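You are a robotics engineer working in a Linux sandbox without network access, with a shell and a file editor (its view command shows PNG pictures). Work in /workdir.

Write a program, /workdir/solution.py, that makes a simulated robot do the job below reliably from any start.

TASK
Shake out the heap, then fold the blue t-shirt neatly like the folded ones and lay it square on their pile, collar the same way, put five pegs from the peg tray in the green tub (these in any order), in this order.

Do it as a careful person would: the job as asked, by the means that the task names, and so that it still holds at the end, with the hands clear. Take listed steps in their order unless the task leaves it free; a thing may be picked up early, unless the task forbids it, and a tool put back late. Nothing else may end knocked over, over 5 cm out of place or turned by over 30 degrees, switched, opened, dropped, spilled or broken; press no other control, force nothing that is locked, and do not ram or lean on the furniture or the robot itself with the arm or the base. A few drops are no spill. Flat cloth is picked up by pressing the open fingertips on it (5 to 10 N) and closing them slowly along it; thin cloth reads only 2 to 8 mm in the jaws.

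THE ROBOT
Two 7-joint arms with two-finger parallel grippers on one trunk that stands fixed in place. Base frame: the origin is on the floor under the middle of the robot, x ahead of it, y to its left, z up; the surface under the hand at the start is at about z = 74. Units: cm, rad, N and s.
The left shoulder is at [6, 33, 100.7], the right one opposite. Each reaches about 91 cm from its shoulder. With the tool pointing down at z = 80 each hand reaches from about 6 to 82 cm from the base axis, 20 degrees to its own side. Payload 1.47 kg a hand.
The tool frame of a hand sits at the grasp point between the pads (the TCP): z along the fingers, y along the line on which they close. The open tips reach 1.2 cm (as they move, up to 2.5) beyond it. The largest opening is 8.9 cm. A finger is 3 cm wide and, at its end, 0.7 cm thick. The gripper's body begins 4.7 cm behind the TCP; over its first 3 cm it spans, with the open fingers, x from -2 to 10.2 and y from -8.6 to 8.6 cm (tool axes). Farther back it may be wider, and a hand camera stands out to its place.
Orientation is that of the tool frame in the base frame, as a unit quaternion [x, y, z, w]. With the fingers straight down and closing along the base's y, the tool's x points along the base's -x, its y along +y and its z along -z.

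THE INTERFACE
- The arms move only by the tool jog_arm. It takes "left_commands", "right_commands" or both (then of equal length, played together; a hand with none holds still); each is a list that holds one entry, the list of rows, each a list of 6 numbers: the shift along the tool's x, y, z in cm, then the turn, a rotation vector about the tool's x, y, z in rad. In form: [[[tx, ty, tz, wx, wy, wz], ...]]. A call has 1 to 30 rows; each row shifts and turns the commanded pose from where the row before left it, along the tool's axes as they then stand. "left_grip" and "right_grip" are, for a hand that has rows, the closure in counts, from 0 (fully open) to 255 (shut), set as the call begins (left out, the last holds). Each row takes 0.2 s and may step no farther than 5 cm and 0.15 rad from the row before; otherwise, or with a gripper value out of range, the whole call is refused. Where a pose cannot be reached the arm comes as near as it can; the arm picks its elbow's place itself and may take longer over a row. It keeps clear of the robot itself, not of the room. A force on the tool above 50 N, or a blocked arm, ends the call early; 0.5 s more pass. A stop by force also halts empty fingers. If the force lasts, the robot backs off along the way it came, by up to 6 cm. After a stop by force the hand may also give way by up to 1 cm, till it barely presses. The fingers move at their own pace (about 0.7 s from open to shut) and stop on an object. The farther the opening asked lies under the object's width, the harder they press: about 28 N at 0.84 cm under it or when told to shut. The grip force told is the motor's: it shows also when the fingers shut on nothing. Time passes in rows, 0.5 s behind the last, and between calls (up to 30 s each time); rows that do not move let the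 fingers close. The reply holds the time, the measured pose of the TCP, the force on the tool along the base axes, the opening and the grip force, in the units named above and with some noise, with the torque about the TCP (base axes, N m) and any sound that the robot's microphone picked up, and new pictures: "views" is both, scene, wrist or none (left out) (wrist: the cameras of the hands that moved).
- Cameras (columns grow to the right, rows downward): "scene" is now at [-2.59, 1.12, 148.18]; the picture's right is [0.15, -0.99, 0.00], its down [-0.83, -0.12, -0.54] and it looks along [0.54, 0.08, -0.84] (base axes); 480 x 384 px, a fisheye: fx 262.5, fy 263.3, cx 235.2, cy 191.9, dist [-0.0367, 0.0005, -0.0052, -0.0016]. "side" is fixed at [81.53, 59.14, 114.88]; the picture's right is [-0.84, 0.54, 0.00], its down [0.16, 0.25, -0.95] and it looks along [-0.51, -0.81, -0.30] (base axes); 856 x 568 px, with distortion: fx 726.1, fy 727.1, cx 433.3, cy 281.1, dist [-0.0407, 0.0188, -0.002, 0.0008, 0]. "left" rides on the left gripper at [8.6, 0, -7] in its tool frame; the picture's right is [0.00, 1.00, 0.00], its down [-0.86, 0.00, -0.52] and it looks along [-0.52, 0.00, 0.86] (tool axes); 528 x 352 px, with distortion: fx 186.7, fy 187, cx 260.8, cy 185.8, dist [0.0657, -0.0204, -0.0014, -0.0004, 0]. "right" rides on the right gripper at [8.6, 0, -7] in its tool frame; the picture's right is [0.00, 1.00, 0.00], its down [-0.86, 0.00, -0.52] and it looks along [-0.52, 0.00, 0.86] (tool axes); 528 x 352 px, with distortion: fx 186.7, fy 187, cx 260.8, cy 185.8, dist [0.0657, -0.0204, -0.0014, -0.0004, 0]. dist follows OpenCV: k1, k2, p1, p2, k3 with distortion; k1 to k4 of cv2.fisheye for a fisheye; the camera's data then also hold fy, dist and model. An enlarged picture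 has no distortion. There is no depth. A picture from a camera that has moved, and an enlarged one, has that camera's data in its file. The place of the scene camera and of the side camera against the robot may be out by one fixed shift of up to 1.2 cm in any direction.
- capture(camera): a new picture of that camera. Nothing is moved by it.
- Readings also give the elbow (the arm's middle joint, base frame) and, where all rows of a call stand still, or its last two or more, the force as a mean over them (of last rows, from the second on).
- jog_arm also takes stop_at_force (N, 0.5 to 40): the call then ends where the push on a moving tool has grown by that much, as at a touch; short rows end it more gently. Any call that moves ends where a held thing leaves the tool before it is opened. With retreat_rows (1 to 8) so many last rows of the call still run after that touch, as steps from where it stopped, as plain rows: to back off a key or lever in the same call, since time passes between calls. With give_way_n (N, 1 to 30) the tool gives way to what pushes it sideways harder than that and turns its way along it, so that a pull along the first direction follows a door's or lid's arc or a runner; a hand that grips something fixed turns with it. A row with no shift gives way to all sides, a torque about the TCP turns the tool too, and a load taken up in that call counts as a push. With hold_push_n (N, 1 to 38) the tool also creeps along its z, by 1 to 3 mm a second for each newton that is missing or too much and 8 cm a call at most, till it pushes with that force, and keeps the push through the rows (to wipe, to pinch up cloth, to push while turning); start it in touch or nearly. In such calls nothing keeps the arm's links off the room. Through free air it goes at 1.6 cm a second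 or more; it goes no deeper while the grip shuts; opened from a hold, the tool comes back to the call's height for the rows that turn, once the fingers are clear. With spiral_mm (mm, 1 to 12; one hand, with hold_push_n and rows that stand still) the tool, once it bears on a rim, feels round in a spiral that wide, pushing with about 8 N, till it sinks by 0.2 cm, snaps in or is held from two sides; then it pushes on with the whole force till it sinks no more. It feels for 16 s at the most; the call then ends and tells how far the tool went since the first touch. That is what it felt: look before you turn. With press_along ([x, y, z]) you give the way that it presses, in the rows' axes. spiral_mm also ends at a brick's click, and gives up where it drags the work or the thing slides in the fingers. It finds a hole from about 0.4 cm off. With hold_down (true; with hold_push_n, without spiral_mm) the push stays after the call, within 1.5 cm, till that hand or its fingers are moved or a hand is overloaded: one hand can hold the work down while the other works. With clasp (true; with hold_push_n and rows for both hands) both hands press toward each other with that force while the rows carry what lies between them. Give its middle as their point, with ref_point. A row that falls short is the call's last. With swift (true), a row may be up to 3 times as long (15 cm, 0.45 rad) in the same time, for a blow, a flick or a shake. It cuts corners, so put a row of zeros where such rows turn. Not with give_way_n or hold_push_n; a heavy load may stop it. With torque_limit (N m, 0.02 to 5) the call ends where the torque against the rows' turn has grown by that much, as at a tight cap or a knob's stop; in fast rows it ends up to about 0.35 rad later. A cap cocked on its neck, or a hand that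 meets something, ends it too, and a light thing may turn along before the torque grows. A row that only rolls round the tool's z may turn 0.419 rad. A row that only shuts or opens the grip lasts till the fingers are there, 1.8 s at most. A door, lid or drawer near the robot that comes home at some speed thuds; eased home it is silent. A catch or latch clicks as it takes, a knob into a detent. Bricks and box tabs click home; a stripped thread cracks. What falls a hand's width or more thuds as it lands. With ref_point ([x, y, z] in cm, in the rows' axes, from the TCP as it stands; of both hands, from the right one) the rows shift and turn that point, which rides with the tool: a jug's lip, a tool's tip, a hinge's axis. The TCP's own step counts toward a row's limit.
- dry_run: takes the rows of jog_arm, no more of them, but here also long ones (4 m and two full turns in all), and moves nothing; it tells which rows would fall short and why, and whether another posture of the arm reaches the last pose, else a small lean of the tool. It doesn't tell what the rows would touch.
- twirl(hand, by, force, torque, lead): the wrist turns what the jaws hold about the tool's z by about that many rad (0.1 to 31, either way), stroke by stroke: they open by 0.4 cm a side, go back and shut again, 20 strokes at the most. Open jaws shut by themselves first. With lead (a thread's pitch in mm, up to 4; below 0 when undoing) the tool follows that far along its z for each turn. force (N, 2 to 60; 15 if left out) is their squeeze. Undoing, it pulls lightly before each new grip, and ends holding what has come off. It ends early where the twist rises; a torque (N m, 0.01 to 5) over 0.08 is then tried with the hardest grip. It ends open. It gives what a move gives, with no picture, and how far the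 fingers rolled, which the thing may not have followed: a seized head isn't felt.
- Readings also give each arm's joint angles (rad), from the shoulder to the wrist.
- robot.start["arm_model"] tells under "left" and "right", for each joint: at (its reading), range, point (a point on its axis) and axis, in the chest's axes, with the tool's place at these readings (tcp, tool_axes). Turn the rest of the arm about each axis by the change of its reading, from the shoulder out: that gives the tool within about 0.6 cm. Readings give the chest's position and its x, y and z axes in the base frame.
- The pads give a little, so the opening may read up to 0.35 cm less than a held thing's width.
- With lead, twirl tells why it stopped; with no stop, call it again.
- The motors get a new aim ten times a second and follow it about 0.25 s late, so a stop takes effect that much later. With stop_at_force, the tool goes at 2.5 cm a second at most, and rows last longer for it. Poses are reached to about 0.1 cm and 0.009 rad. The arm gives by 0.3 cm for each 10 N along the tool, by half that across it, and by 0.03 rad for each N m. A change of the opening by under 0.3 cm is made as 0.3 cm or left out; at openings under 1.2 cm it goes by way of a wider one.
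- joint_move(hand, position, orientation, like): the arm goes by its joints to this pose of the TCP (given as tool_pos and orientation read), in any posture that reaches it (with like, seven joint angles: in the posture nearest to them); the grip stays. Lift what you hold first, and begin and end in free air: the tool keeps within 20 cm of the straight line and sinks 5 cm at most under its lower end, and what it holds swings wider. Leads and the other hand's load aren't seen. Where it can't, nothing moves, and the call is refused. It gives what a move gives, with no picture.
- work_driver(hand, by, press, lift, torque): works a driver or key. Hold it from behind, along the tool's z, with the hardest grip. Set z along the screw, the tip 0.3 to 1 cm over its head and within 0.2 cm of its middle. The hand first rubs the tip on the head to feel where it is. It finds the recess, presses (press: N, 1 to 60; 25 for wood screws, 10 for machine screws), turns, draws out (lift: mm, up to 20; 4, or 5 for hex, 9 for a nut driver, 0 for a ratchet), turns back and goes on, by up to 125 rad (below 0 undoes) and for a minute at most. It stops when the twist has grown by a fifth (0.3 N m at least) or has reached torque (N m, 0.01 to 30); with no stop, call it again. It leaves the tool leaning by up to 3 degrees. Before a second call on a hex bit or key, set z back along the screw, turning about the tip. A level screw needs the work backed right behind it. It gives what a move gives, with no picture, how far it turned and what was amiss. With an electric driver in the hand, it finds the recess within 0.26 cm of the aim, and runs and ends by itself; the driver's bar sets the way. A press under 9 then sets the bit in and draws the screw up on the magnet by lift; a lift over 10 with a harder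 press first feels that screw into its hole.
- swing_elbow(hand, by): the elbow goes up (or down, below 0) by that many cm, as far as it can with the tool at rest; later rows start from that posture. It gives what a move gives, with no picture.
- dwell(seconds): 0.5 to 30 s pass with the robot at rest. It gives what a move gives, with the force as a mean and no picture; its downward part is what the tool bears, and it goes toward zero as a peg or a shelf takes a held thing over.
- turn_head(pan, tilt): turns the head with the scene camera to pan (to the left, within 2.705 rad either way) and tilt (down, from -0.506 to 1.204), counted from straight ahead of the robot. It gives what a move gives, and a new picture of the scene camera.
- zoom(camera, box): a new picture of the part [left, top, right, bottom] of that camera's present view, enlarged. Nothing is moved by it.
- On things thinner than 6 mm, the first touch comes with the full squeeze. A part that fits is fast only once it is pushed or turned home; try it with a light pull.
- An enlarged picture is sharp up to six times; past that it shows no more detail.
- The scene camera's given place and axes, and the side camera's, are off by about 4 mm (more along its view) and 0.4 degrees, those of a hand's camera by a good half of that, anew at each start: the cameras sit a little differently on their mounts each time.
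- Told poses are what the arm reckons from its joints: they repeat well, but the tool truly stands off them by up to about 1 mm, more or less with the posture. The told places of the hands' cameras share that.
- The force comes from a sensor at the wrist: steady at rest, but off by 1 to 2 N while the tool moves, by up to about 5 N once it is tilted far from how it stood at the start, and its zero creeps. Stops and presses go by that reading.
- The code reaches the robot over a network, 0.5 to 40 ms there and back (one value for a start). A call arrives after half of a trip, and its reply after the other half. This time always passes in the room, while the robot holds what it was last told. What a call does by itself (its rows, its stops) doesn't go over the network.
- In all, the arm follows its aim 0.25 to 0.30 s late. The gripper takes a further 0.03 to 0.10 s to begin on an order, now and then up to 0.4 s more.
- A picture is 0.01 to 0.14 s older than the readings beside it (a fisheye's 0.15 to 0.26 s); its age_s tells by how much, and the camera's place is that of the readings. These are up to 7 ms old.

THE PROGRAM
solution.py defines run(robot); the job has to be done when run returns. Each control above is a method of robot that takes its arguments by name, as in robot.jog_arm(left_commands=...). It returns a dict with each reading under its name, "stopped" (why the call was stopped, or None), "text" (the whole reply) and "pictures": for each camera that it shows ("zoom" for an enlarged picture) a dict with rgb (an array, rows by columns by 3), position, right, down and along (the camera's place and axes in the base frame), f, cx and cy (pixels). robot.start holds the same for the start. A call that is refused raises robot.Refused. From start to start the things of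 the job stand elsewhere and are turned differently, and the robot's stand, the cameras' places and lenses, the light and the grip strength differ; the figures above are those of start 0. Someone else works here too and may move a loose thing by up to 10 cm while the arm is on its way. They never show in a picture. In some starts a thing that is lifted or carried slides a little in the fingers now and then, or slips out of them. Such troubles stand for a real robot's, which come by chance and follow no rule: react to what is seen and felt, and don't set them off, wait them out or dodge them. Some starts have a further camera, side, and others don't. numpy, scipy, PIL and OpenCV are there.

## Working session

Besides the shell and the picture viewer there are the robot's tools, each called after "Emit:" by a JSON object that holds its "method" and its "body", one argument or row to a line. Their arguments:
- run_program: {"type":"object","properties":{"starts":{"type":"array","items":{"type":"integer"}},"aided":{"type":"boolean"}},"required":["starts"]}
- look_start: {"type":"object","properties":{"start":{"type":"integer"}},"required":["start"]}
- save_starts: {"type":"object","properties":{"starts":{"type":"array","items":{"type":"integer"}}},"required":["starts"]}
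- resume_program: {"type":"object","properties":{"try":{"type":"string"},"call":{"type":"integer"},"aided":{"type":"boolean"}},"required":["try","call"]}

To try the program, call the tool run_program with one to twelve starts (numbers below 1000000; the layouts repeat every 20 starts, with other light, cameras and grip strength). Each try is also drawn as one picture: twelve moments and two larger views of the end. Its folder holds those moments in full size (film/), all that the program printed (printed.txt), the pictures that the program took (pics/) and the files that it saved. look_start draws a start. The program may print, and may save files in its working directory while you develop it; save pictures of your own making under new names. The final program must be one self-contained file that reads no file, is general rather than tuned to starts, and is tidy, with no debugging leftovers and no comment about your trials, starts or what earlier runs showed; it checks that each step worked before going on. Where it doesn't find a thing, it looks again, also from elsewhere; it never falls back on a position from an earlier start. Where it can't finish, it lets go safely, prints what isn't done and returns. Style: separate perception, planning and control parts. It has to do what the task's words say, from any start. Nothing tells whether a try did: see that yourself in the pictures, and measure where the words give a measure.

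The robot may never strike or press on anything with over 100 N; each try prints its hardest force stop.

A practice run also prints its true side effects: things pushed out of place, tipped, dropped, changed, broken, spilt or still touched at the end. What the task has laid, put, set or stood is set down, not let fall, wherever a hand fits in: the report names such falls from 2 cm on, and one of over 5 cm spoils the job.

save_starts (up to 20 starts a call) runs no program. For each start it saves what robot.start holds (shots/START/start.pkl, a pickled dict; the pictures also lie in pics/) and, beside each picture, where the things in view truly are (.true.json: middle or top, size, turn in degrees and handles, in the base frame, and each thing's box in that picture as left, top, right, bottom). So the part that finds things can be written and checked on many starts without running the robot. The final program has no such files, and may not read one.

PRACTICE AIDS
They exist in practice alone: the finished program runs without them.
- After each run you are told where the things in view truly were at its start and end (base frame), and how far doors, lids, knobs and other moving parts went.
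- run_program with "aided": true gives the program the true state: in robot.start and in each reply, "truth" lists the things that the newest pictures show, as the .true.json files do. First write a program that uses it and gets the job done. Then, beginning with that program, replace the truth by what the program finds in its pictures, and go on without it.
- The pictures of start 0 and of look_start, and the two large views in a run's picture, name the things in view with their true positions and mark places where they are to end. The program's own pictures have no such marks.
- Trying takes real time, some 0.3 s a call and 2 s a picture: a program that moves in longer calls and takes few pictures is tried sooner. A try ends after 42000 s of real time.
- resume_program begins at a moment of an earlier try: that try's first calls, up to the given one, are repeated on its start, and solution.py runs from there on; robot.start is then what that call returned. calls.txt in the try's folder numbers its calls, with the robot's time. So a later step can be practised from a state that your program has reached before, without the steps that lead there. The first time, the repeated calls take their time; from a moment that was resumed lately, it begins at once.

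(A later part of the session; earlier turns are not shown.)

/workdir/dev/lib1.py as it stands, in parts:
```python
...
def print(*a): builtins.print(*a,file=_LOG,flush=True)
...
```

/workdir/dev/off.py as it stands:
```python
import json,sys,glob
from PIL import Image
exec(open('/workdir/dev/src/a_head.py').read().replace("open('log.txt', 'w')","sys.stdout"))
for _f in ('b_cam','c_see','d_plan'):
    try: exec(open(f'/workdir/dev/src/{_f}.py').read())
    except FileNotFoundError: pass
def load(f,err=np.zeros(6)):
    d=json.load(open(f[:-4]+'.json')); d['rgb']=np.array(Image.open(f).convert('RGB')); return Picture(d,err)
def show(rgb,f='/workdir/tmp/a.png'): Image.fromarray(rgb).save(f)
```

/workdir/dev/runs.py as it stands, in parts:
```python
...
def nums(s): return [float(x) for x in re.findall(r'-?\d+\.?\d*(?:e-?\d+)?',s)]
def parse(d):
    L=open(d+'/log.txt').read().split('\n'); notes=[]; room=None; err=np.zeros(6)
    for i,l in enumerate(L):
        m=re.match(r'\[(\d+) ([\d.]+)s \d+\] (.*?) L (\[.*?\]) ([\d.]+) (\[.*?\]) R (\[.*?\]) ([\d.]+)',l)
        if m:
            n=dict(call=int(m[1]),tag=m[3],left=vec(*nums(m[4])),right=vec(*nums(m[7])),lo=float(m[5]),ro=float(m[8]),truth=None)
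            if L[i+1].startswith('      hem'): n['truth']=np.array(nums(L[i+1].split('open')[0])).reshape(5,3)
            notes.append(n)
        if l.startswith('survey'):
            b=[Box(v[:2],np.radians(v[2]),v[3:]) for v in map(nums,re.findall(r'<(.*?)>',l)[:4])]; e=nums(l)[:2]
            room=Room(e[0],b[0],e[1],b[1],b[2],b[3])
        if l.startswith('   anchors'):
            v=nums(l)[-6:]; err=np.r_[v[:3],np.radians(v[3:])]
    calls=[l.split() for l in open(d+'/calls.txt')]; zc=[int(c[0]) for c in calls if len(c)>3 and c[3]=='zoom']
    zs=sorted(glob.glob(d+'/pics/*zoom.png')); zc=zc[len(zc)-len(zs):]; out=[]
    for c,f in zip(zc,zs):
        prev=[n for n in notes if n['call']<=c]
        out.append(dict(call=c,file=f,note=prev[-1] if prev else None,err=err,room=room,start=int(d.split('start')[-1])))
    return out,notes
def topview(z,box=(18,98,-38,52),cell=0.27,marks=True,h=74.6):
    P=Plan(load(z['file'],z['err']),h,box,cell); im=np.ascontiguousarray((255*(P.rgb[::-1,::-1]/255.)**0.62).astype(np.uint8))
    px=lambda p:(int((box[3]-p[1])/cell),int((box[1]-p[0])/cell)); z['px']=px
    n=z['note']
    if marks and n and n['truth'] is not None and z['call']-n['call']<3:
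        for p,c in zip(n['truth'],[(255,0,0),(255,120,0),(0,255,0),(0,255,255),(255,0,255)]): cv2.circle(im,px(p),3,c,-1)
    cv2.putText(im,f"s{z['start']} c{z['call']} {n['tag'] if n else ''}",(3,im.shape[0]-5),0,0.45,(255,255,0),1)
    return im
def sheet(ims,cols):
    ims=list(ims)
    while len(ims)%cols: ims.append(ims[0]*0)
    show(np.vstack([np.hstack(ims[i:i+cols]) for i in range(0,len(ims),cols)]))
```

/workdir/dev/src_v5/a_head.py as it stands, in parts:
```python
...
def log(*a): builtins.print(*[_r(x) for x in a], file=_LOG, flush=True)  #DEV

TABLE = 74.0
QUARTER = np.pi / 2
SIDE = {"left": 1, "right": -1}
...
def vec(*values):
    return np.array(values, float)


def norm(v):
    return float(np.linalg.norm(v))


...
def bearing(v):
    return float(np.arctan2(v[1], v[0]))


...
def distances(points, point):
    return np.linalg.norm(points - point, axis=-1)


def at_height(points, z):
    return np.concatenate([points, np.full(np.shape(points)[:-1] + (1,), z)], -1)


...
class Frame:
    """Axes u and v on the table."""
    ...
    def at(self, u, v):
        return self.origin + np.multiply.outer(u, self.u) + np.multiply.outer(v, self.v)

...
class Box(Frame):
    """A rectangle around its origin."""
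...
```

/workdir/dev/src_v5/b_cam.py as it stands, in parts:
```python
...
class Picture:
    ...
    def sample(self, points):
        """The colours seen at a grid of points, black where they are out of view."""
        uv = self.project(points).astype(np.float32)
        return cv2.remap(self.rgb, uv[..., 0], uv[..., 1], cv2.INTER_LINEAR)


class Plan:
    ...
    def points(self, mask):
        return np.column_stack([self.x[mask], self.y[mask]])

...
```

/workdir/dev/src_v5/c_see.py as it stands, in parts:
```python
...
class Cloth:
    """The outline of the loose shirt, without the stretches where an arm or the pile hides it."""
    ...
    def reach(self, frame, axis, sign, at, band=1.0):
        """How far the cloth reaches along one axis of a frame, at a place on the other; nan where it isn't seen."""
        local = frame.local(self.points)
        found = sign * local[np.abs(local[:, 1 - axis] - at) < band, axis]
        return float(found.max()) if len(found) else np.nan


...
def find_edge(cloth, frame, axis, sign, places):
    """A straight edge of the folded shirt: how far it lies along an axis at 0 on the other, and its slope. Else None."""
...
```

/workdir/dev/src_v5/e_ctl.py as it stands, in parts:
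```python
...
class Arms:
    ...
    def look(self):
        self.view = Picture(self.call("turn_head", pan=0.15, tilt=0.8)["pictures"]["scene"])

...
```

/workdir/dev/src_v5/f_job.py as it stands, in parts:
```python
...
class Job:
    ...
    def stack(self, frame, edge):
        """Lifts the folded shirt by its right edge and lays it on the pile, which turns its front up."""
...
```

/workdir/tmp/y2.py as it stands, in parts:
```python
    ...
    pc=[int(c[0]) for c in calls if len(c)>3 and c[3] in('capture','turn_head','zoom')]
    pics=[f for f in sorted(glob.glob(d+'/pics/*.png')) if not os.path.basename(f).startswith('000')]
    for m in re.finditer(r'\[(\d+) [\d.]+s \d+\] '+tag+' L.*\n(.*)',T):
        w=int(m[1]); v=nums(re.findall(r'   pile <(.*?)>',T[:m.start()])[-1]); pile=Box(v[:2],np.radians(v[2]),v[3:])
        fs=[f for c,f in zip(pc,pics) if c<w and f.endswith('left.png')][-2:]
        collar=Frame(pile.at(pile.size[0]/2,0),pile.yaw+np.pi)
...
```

View /workdir/tmp/a.png

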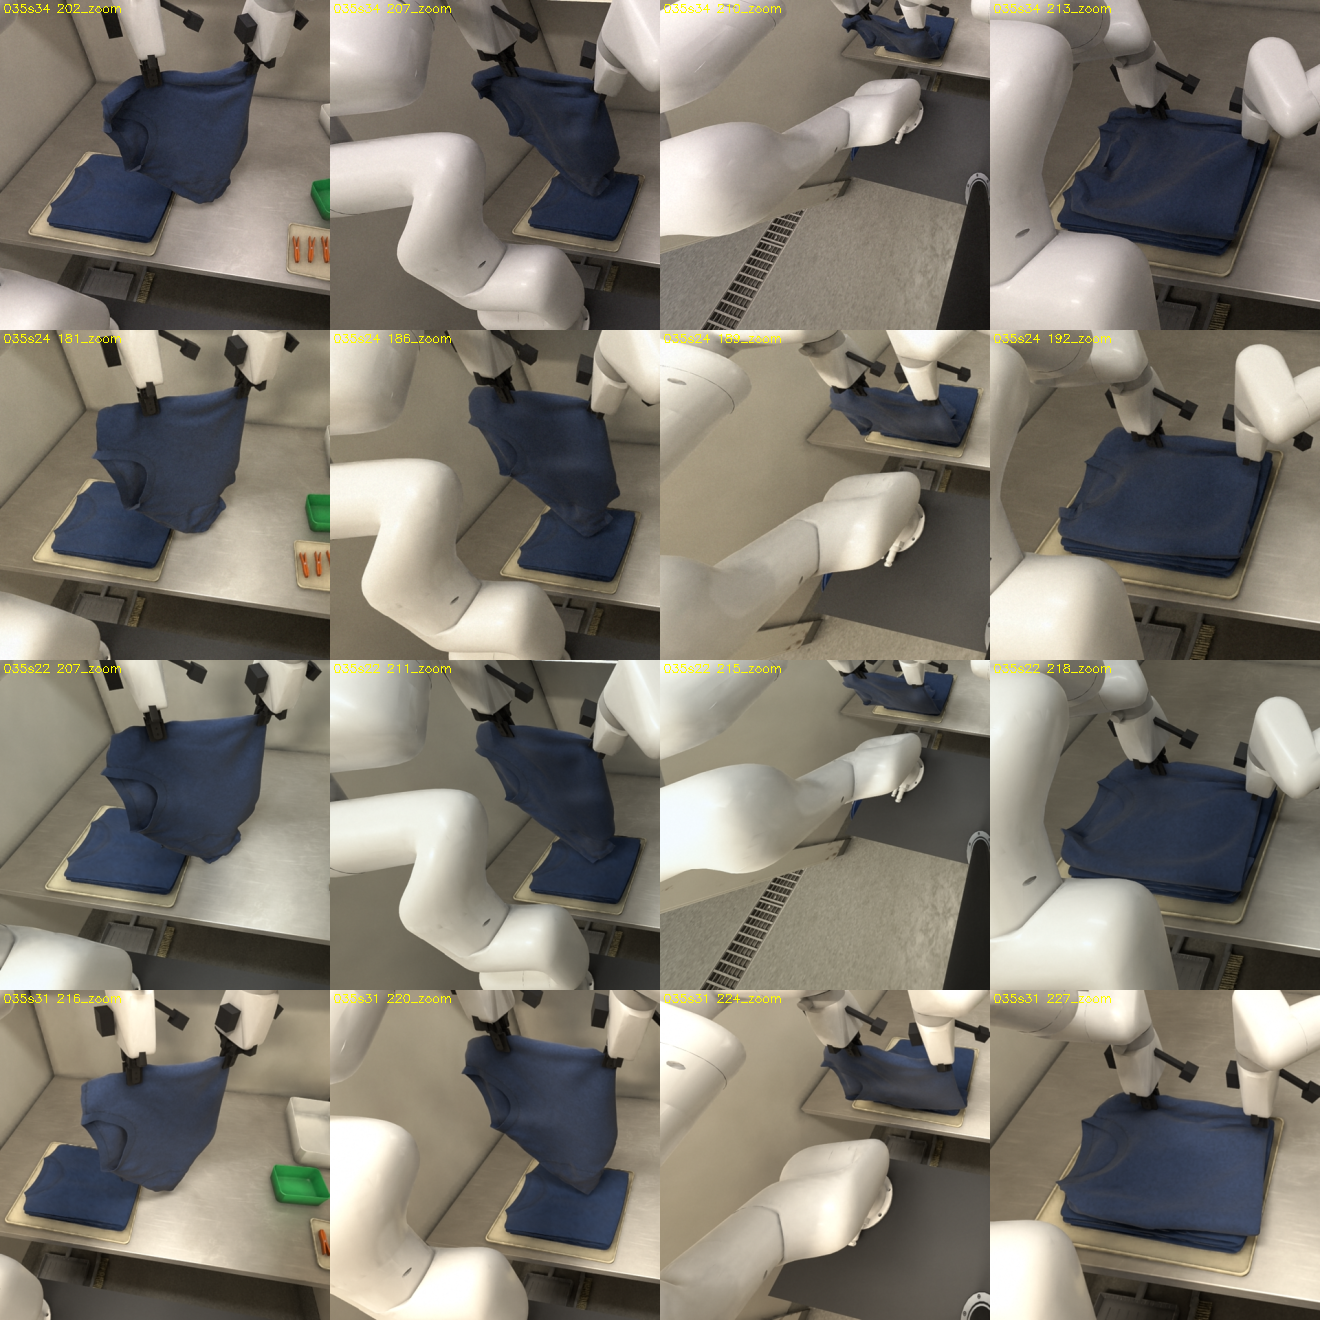

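```bash
cd /workdir; cat > tmp/z1.py <<'E'
exec(open('/workdir/dev/off.py').read()); exec(open('/workdir/dev/runs.py').read())
# run from_tag to_tag starts: all zoom top views between two notes
run,t0,t1=sys.argv[1:4]; rows=[]
for k in sys.argv[4:]:
    zs,notes=parse(f'/workdir/runs/{run}_start{k}')
    a=[n for n in notes if n['tag']==t0][0]; b=[n for n in notes if n['tag']==t1 and n['call']>a['call']][0]
    y=a['truth'][4][1]-12; ims=[]
    for z in zs:
        if a['call']<=z['call']<=b['call']+2:
            im=topview(z,box=(24,76,y-28,y+22),cell=0.17)
            nx=[m for m in notes if m['call']>z['call'] and m['tag']=='shut']
            if not ims:
                for h in SIDE: cv2.circle(im,z['px'](nx[0][h]),5,(255,255,0),1)
            ims.append(im[:305,:294])
    ims=ims[:2]+ims[-4:]
    rows+=ims+[ims[0]*0]*(6-len(ims))
sheet(rows,6)
E
python3 tmp/z1.py 035 crossed "side right" 34 21 35 33; sed -n '/crossed L/,/side right L/p' runs/035_start34/log.txt | cut -c1-210
```

```text
[89 171.0s 4488] crossed L [ 42.1  48.  102. ] 2.36 [ 0.2 -0.5 -0.5] R [ 42. -32. 102.] 2.36 [ 0.   0.2 -0.2] j1j3 [-0.2 -0.2] [0. 0.]
      hem [[36.7, 42.7, 74.2], [38.2, -0.8, 74.7]] slv [[46.5, -4.4, 74.2], [44.6, 48.9, 76.4]] neck [29.7, 22.1, 74.2] open 0.48 top 77.9
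   located [29.1 21.2] [36.75, -0.0]
   folded <[29.1 21.2] -0.0 > length 36.74 [36.49, 36.74, 36.87, 36.63, 36.5] left [14.53, 23.4, 25.33, -25.78, -24.8, 24.32, 24.46] right [17.58, 23.53, 26.16, 26.31, 27.15, 24.19, 23.94]
   pinch [['left', array([44.3, -4.5]), -35.15, 0.5, 0.17], ['right', array([63.2, -1.9]), -0.0, 0.0, 0.07]]
[95 181.3s 4621] shut L [44.8 -4.7 75.2] 0.23 [0.7 0.1 7.4] R [62.9 -1.5 74.4] 0.34 [-0.5  1.   7.4] j1j3 [0.5 0.2] [0.3 0.2]
      hem [[37.2, 41.7, 74.5], [38.0, -2.5, 74.7]] slv [[46.4, -6.0, 74.1], [45.2, 48.7, 76.7]] neck [29.7, 21.1, 74.2] open 0.48 top 77.9
   track <[29.3 19.4] -0.4 > fit 44 of 150 collar [29.2 19.5]
[98 184.2s 4714] sleeve out L [44.8 -6.4 79.7] 0.23 [ 0.7 -0.4 -1.4] R [63.1 -2.1 75.4] 0.34 [-1.4 -0.2  0.1] j1j3 [0.4 0.3] [0.3 0.2]
      hem [[37.4, 40.4, 74.5], [39.1, -5.7, 76.7]] slv [[45.9, -7.9, 76.8], [45.4, 48.3, 77.1]] neck [29.7, 20.2, 74.3] open 0.48 top 81.0
   places {'right': array([11.4, 34.1]), 'left': array([16.4, 15.7])}
[99 188.9s 4899] slid L [ 45.1 -18.4  82.8] 0.23 [ 0.7 -0.4 -0.9] R [ 62.8 -13.5  82.9] 0.34 [-0.4  0.  -0.5] j1j3 [0.4 0.5] [0.2 0.2]
      hem [[38.1, 27.2, 74.6], [39.2, -17.2, 80.6]] slv [[44.4, -18.6, 78.8], [46.2, 35.5, 76.3]] neck [30.3, 7.1, 74.2] open 0.47 top 84.4
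   shift 14.33 expected <[29.3  5.1] -0.4 >
   track <[29.5  5.9] -1.8 > fit 65 of 150 collar [29.7  6.5]
   track <[29.6  6.4] -2.0 > fit 62 of 150 collar [29.6  6.4]
   beyond [ 3.3  3.3  3.1  3.1  2.7  2.5  2.2  2.1  2.   1.7  1.3  1.   0.5 -0.3]
   overshoot {'right': 1.07, 'left': 2.44} further {'left': -2, 'right': -2} tension 0.77
   track <[29.2  6.3] -3.0 > fit 78 of 150 collar [29.5  6.6]
   beyond [ 0.6  0.8  0.7  0.4  0.   0.1 -0.1 -0.3 -0.6 -1.  -1.2 -1.7 -2.2 -2.7]
   overshoot {'right': -1.47, 'left': -0.08} further {'left': 2.15, 'right': -0.17} tension 2.34
   track <[29.2  6.8] -3.4 > fit 73 of 150 collar [29.4  6.8]
   beyond [2.7 2.7 2.8 2.8 2.9 2.9 2.7 2.4 2.  1.7 1.5 1.1 1.  0.4]
   overshoot {'right': 1.39, 'left': 2.48} further {'left': 0.01, 'right': -4.68} tension 5.97
   track <[28.9  7.1] -3.9 > fit 83 of 150 collar [29.2  7.4]
   beyond [ 0.2  0.5  0.7  0.7  0.8  0.7  0.3  0.2  0.  -0.4 -0.6 -0.9 -1.3 -1.8]
   overshoot {'right': -0.76, 'left': 0.28} further {'left': 4.22, 'right': -2.31} tension 9.14
[114 213.1s 5639] side right L [ 42.1  47.9 102. ] 2.32 [-0.2 -0.3 -0.5] R [ 42.  -32.  101.9] 2.36 [-0.2 -0.1  0. ] j1j3 [-0.2 -0.2] [0. 0.]
```

View /workdir/tmp/a.png

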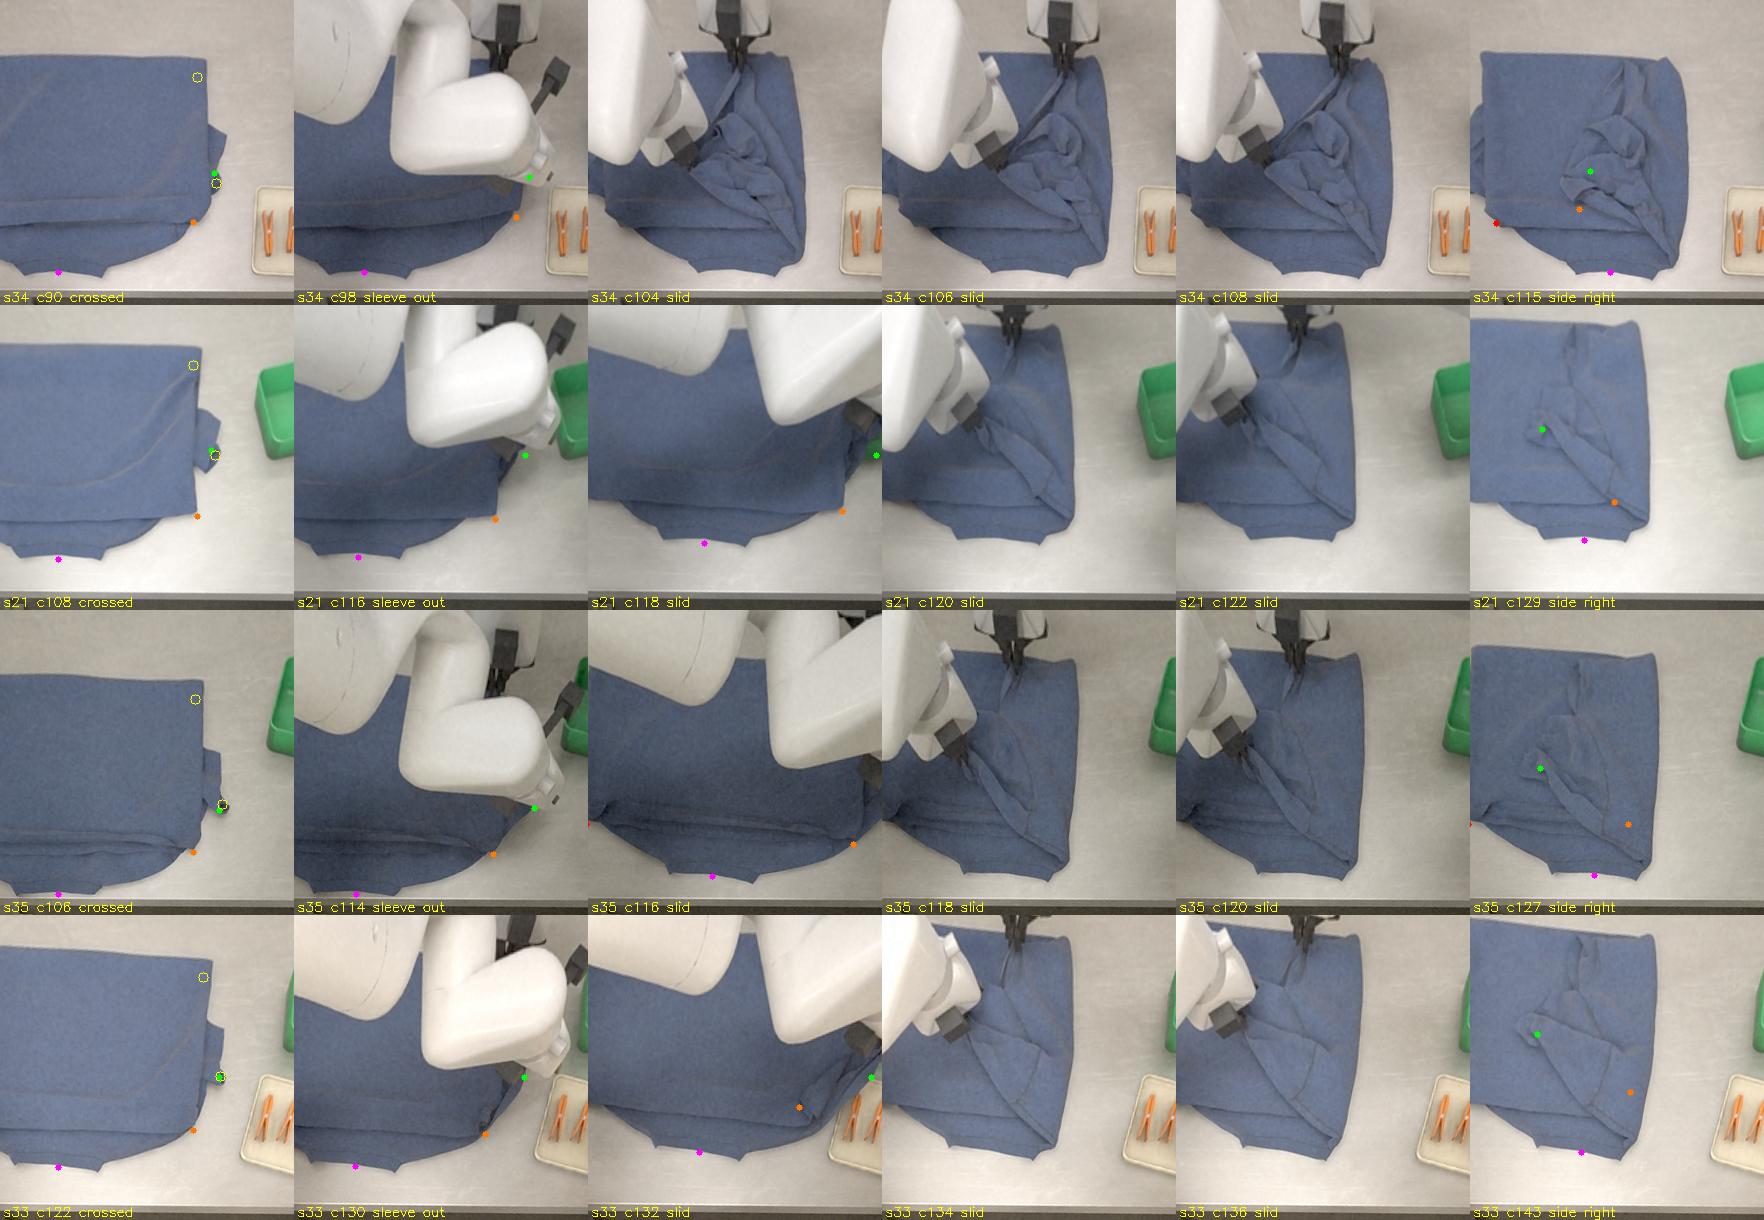

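```bash
cd /workdir; cat dev/src/b_cam.py | sed -n 1,121p; cat > tmp/z2.py <<'E'
exec(open('/workdir/dev/off.py').read()); exec(open('/workdir/dev/runs.py').read())
import os
run,tag=sys.argv[1:3]; ims=[]
for k in sys.argv[3:]:
    d=f'/workdir/runs/{run}_start{k}'; T=open(d+'/log.txt').read()
    calls=[l.split() for l in open(d+'/calls.txt')]
    pc=[int(c[0]) for c in calls if len(c)>3 and c[3] in('capture','turn_head','zoom')]
    pics=[f for f in sorted(glob.glob(d+'/pics/*.png')) if not os.path.basename(f).startswith('000')]
    for m in re.finditer(r'\[(\d+) [\d.]+s \d+\] '+tag+' L',T):
        w=int(m[1]); v=nums(re.findall(r'   pile <(.*?)>',T[:m.start()])[-1]); pile=Box(v[:2],np.radians(v[2]),v[3:])
        Ps=[load(f) for c,f in zip(pc,pics) if c<w and f.endswith('left.png')][-2:]
        g=np.stack(np.meshgrid(np.arange(6,-20,-0.125),np.arange(16,-16,-0.125),indexing='ij'),-1); xy=pile.at(g[...,0],g[...,1])
        zs=np.arange(78,87,0.15); S=[]
        for z in zs:
            L=[np.log(P.sample(at_height(xy,z)).astype(np.float32).mean(2)+5) for P in Ps]
            H=[cv2.GaussianBlur(l,(0,0),1.5)-cv2.GaussianBlur(l,(0,0),6) for l in L]
            b=lambda a:cv2.GaussianBlur(a,(0,0),14)
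            S.append(b(H[0]*H[1])/np.sqrt(b(H[0]**2)*b(H[1]**2)+1e-12))
        S=np.array(S); Z=zs[S.argmax(0)]
        im=cv2.applyColorMap(np.clip((Z-78)/9*255,0,255).astype(np.uint8),cv2.COLORMAP_JET)[...,::-1].copy()
        c=np.dstack([np.clip(S.max(0)*255,0,255).astype(np.uint8)]*3)
        cv2.putText(im,f's{k}',(3,15),0,0.5,(255,255,255),1); ims+=[im,c]
        print(k,np.percentile(Z[30:170,40:-40],[5,25,50,75,95]),np.median(S.max(0)[30:170,40:-40]))
sheet(ims,6)
E
python3 tmp/z2.py 035 released 21 22 24 25 31 33 34 35 36
```

```text
# -------------------------------------------------------------- perception

class Picture:
    """A picture together with the geometry of the camera that took it."""

    def __init__(self, data, mount_error=np.zeros(6)):
        self.data, self.rgb = data, data["rgb"]
        self.place = np.array(data["position"], float) + mount_error[:3]
        self.axes = np.array([data["right"], data["down"], data["along"]], float) @ turn(mount_error[3:]).T
        self.focal = vec(data["f"], data.get("fy", data["f"]))
        self.centre = vec(data["cx"], data["cy"])
        self.dist = np.array(data.get("dist", [0] * 5), float)
        self.fisheye = data.get("model") == "fisheye"

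    def project(self, points):
        c = (np.asarray(points, float) - self.place) @ self.axes.T
        k = self.dist
        if self.fisheye:
            r = np.hypot(c[..., 0], c[..., 1]) + 1e-9
            angle = np.arctan2(r, c[..., 2])
            gain = angle * np.polyval([k[3], k[2], k[1], k[0], 1], angle ** 2) / r
            x, y = c[..., 0] * gain, c[..., 1] * gain
        else:
            depth = np.maximum(c[..., 2], 1e-3)
            x, y = c[..., 0] / depth, c[..., 1] / depth
            r2 = np.minimum(x * x + y * y, 3.5)
            gain = np.polyval([k[4], k[1], k[0], 1], r2)
            x, y = (x * gain + 2 * k[2] * x * y + k[3] * (r2 + 2 * x * x),
                    y * gain + 2 * k[3] * x * y + k[2] * (r2 + 2 * y * y))
        return np.stack([x, y], -1) * self.focal + self.centre

    def cast(self, points, z):
        """Where the lines of sight through these points reach a height."""
        rays = points - self.place
        return (self.place + rays * (z - self.place[2]) / rays[:, 2:])[:, :2]

    def hidden(self, points, rods):
        """Which of these points lie behind one of the rods."""
        rays = points - self.place
        rays /= np.linalg.norm(rays, axis=1, keepdims=True)
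        behind = np.zeros(len(points), bool)
        for start, end, radius in rods:
            for ball in np.linspace(start, end, 12) - self.place:
                behind |= np.linalg.norm(np.cross(rays, ball), axis=1) < radius
        return behind

    def sample(self, points):
        """The colours seen at a grid of points, black where they are out of view."""
        uv = self.project(points).astype(np.float32)
        return cv2.remap(self.rgb, uv[..., 0], uv[..., 1], cv2.INTER_LINEAR)


class Plan:
    """A picture redrawn as seen from straight above, for things at one height."""

    def __init__(self, picture, z, box, cell=0.2):
        self.x0, x1, self.y0, y1 = box
        self.cell = cell
        self.x, self.y = np.meshgrid(np.arange(self.x0, x1, cell), np.arange(self.y0, y1, cell), indexing="ij")
        self.rgb = picture.sample(np.stack([self.x, self.y, np.full_like(self.x, z)], -1))

    def points(self, mask):
        return np.column_stack([self.x[mask], self.y[mask]])

    def cells(self, points):
        return ((points - [self.x0, self.y0]) / self.cell)[..., ::-1].astype(np.float32)

    def values(self, image, points):
        cells = self.cells(points)
        flat = cells.reshape(-1, cells.shape[-2], 2)
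        return cv2.remap(image, flat, None, cv2.INTER_LINEAR, borderMode=cv2.BORDER_REPLICATE).reshape(cells.shape[:-1])

    def cover(self, points, margin):
        """The mask of the hull of these points, grown by a margin."""
        hull = cv2.convexHull(self.cells(points).round().astype(np.int32))
        mask = cv2.fillConvexPoly(np.zeros(self.x.shape, np.uint8), hull, 1)
        return cv2.polylines(mask, [hull], True, 1, 1 + int(2 * margin / self.cell)) > 0

    def patches(self, mask, least):
        """The connected parts of a mask that have so many square cm, the largest first."""
        count, labels, stats, _ = cv2.connectedComponentsWithStats(mask.astype(np.uint8))
        order = 1 + np.argsort(-stats[1:count, cv2.CC_STAT_AREA])
        return [labels == i for i in order if stats[i, cv2.CC_STAT_AREA] * self.cell ** 2 >= least]

    def outline(self, mask, step=0.5):
        """The outer edge of a patch, anticlockwise."""
        contours = cv2.findContours(mask.astype(np.uint8), cv2.RETR_EXTERNAL, cv2.CHAIN_APPROX_NONE)[0]
        edge = max(contours, key=len)[:, 0, ::-1] * self.cell + [self.x0, self.y0]
        if cv2.contourArea(edge.astype(np.float32), oriented=True) < 0:
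            edge = edge[::-1]
        return resample(gaussian_filter1d(edge, 1.5, axis=0, mode="wrap"), step)


def tint(rgb, channel, against, blur=0.8):
    """How much one colour channel outweighs another, whatever the brightness and the picture's colour cast."""
    smooth = cv2.GaussianBlur(rgb.astype(np.float32), (0, 0), blur)
    ratio = np.log((smooth[..., channel] + 8) / (smooth[..., against] + 8))
    lit = (smooth.max(2) > 40) & (smooth.max(2) < 245)
    if lit.sum() < 50:
        return np.zeros_like(ratio)
    bright = lit & (smooth.mean(2) >= np.percentile(smooth.mean(2)[lit], 85))
    return np.where(smooth.max(2) > 12, ratio - np.median(ratio[bright]), 0)


def blue_mask(rgb):
    return (tint(rgb, 2, 0) > 0.25) & (tint(rgb, 2, 1) > 0.1) & (rgb[..., 0] < 200)


def green_mask(rgb):
    return (tint(rgb, 1, 0) > 0.25) & (tint(rgb, 1, 2) > 0.08)


def orange_mask(rgb):
    return (tint(rgb, 0, 1) > 0.16) & (tint(rgb, 0, 2) > 0.35) & (rgb[..., 0] > 50)


def window(point, reach):
    return point[0] - reach, point[0] + reach, point[1] - reach, point[1] + reach


21 [78.3 80.1 80.6 81.  86.3] 0.59637606
22 [79.7 80.3 80.7 81.6 86. ] 0.5885836
24 [79.7 80.  80.4 81.  82.2] 0.66592014
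25 [79.8 80.3 80.7 81.2 86.1] 0.6348773
31 [79.8 80.3 80.9 82.1 86. ] 0.42765456
33 [80.1 80.6 81.  81.8 85.5] 0.58813083
34 [79.8 81.2 82.2 83.1 84.6] 0.57952714
35 [80.1 80.3 80.7 81.6 82.8] 0.6784657
36 [79.7 80.1 80.4 81.2 81.8] 0.65625787
```

View /workdir/tmp/a.png

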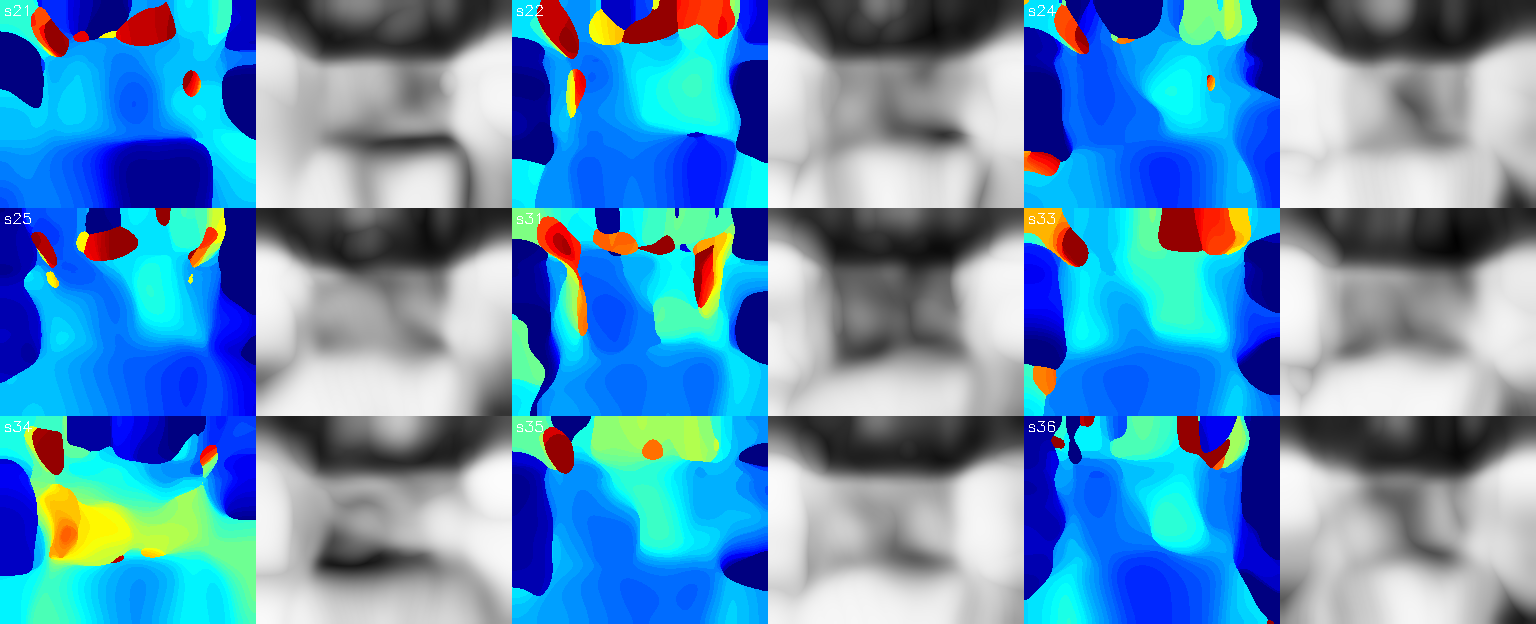

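```bash
cd /workdir; cat > tmp/z3.py <<'E'
exec(open('/workdir/dev/off.py').read()); exec(open('/workdir/dev/runs.py').read())
def neckline(cloth, near):
    sharp = (cloth.sharp_bend > 0.5) & (distances(cloth.points, near) < 11)
    corners = list(zip(cloth.points[sharp], cloth.sharp_bend[sharp])); best=0,np.nan
    for (l,a),(r,b) in permutations(corners,2):
        yaw=bearing(l-r)-QUARTER
        if 12<norm(l-r)<16 and abs(yaw)<0.35 and norm((l+r)/2-near)<3 and a+b>best[0]: best=a+b,yaw
    return np.degrees(best[1])
for k in sys.argv[2:]:
    zs,notes=parse(f'/workdir/runs/{sys.argv[1]}_start{k}'); out=[]
    for tag in ('crossed','side right','side left'):
        z=[z for z in zs if z['note'] and z['note']['tag']==tag][0]
        cloth=Cloth(load(z['file'],z['err']),z['room'],[],TABLE+1); n=z['note']['truth'][4][:2]; f=Frame(n,0)
        far=find_edge(cloth,f,0,1,np.arange(-7.,9)); r=find_edge(cloth,f,1,-1,np.arange(8.,32))
        out.append(f"{tag}: collar {neckline(cloth,n):5.1f} crease {-np.degrees(far[1]):5.1f}"+(f" edge {-np.degrees(r[1]):5.1f} r {vec(*[cloth.reach(Frame(n,-r[1]),1,-1,u) for u in (4,8,11,16,22,28,33)])}" if tag=='side left' else f" edge {-np.degrees(r[1]):5.1f}" if tag!='crossed' else ''))
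    print(k,' | '.join(out))
E
python3 tmp/z3.py 035 21 22 31 33 24 25 35 36
```

```text
21 crossed: collar  -1.0 crease   0.0 | side right: collar  -1.9 crease  -2.4 edge   2.4 | side left: collar   1.0 crease  -2.5 edge   6.1 r [11.  11.2 11.4 11.6 11.6 11.4 10.9]
22 crossed: collar  -3.6 crease  -0.0 | side right: collar  -7.1 crease  -4.6 edge  -2.8 | side left: collar  -4.1 crease  -1.7 edge  -0.4 r [10.8 10.7 11.  11.2 11.4 11.  10.4]
31 crossed: collar  -1.9 crease   0.1 | side right: collar  -7.0 crease  -4.3 edge  -2.2 | side left: collar  -6.6 crease  -4.4 edge  -0.0 r [11.1 11.1 11.4 11.8 11.8 11.4 10.6]
33 crossed: collar  -5.5 crease  -2.9 | side right: collar  -9.4 crease  -6.5 edge  -4.8 | side left: collar  -9.3 crease  -6.0 edge  -3.1 r [10.1 10.6 11.  11.5 11.2 11.3 10.8]
24 crossed: collar   nan crease  -0.0 | side right: collar  -2.1 crease   2.0 edge  -0.0 | side left: collar   1.1 crease   7.9 edge   3.9 r [10.7 10.8 11.  11.2 11.3 10.8 10.1]
25 crossed: collar  -0.4 crease   1.1 | side right: collar  -1.5 crease   0.8 edge   0.7 | side left: collar  -1.1 crease   3.2 edge   2.5 r [10.4 10.6 10.7 11.2 11.1 10.7 10.2]
35 crossed: collar  -0.3 crease  -1.8 | side right: collar  -4.6 crease  -5.2 edge  -2.6 | side left: collar  -4.2 crease  -2.9 edge   0.0 r [ 9.4  9.7  9.9 10.2 10.3  9.9  9.3]
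36 crossed: collar  -3.8 crease  -0.0 | side right: collar  -5.0 crease  -0.0 edge  -0.0 | side left: collar  -3.2 crease   4.6 edge   2.6 r [ 9.9 10.3 10.2 10.7 10.7 10.2  9.4]
```

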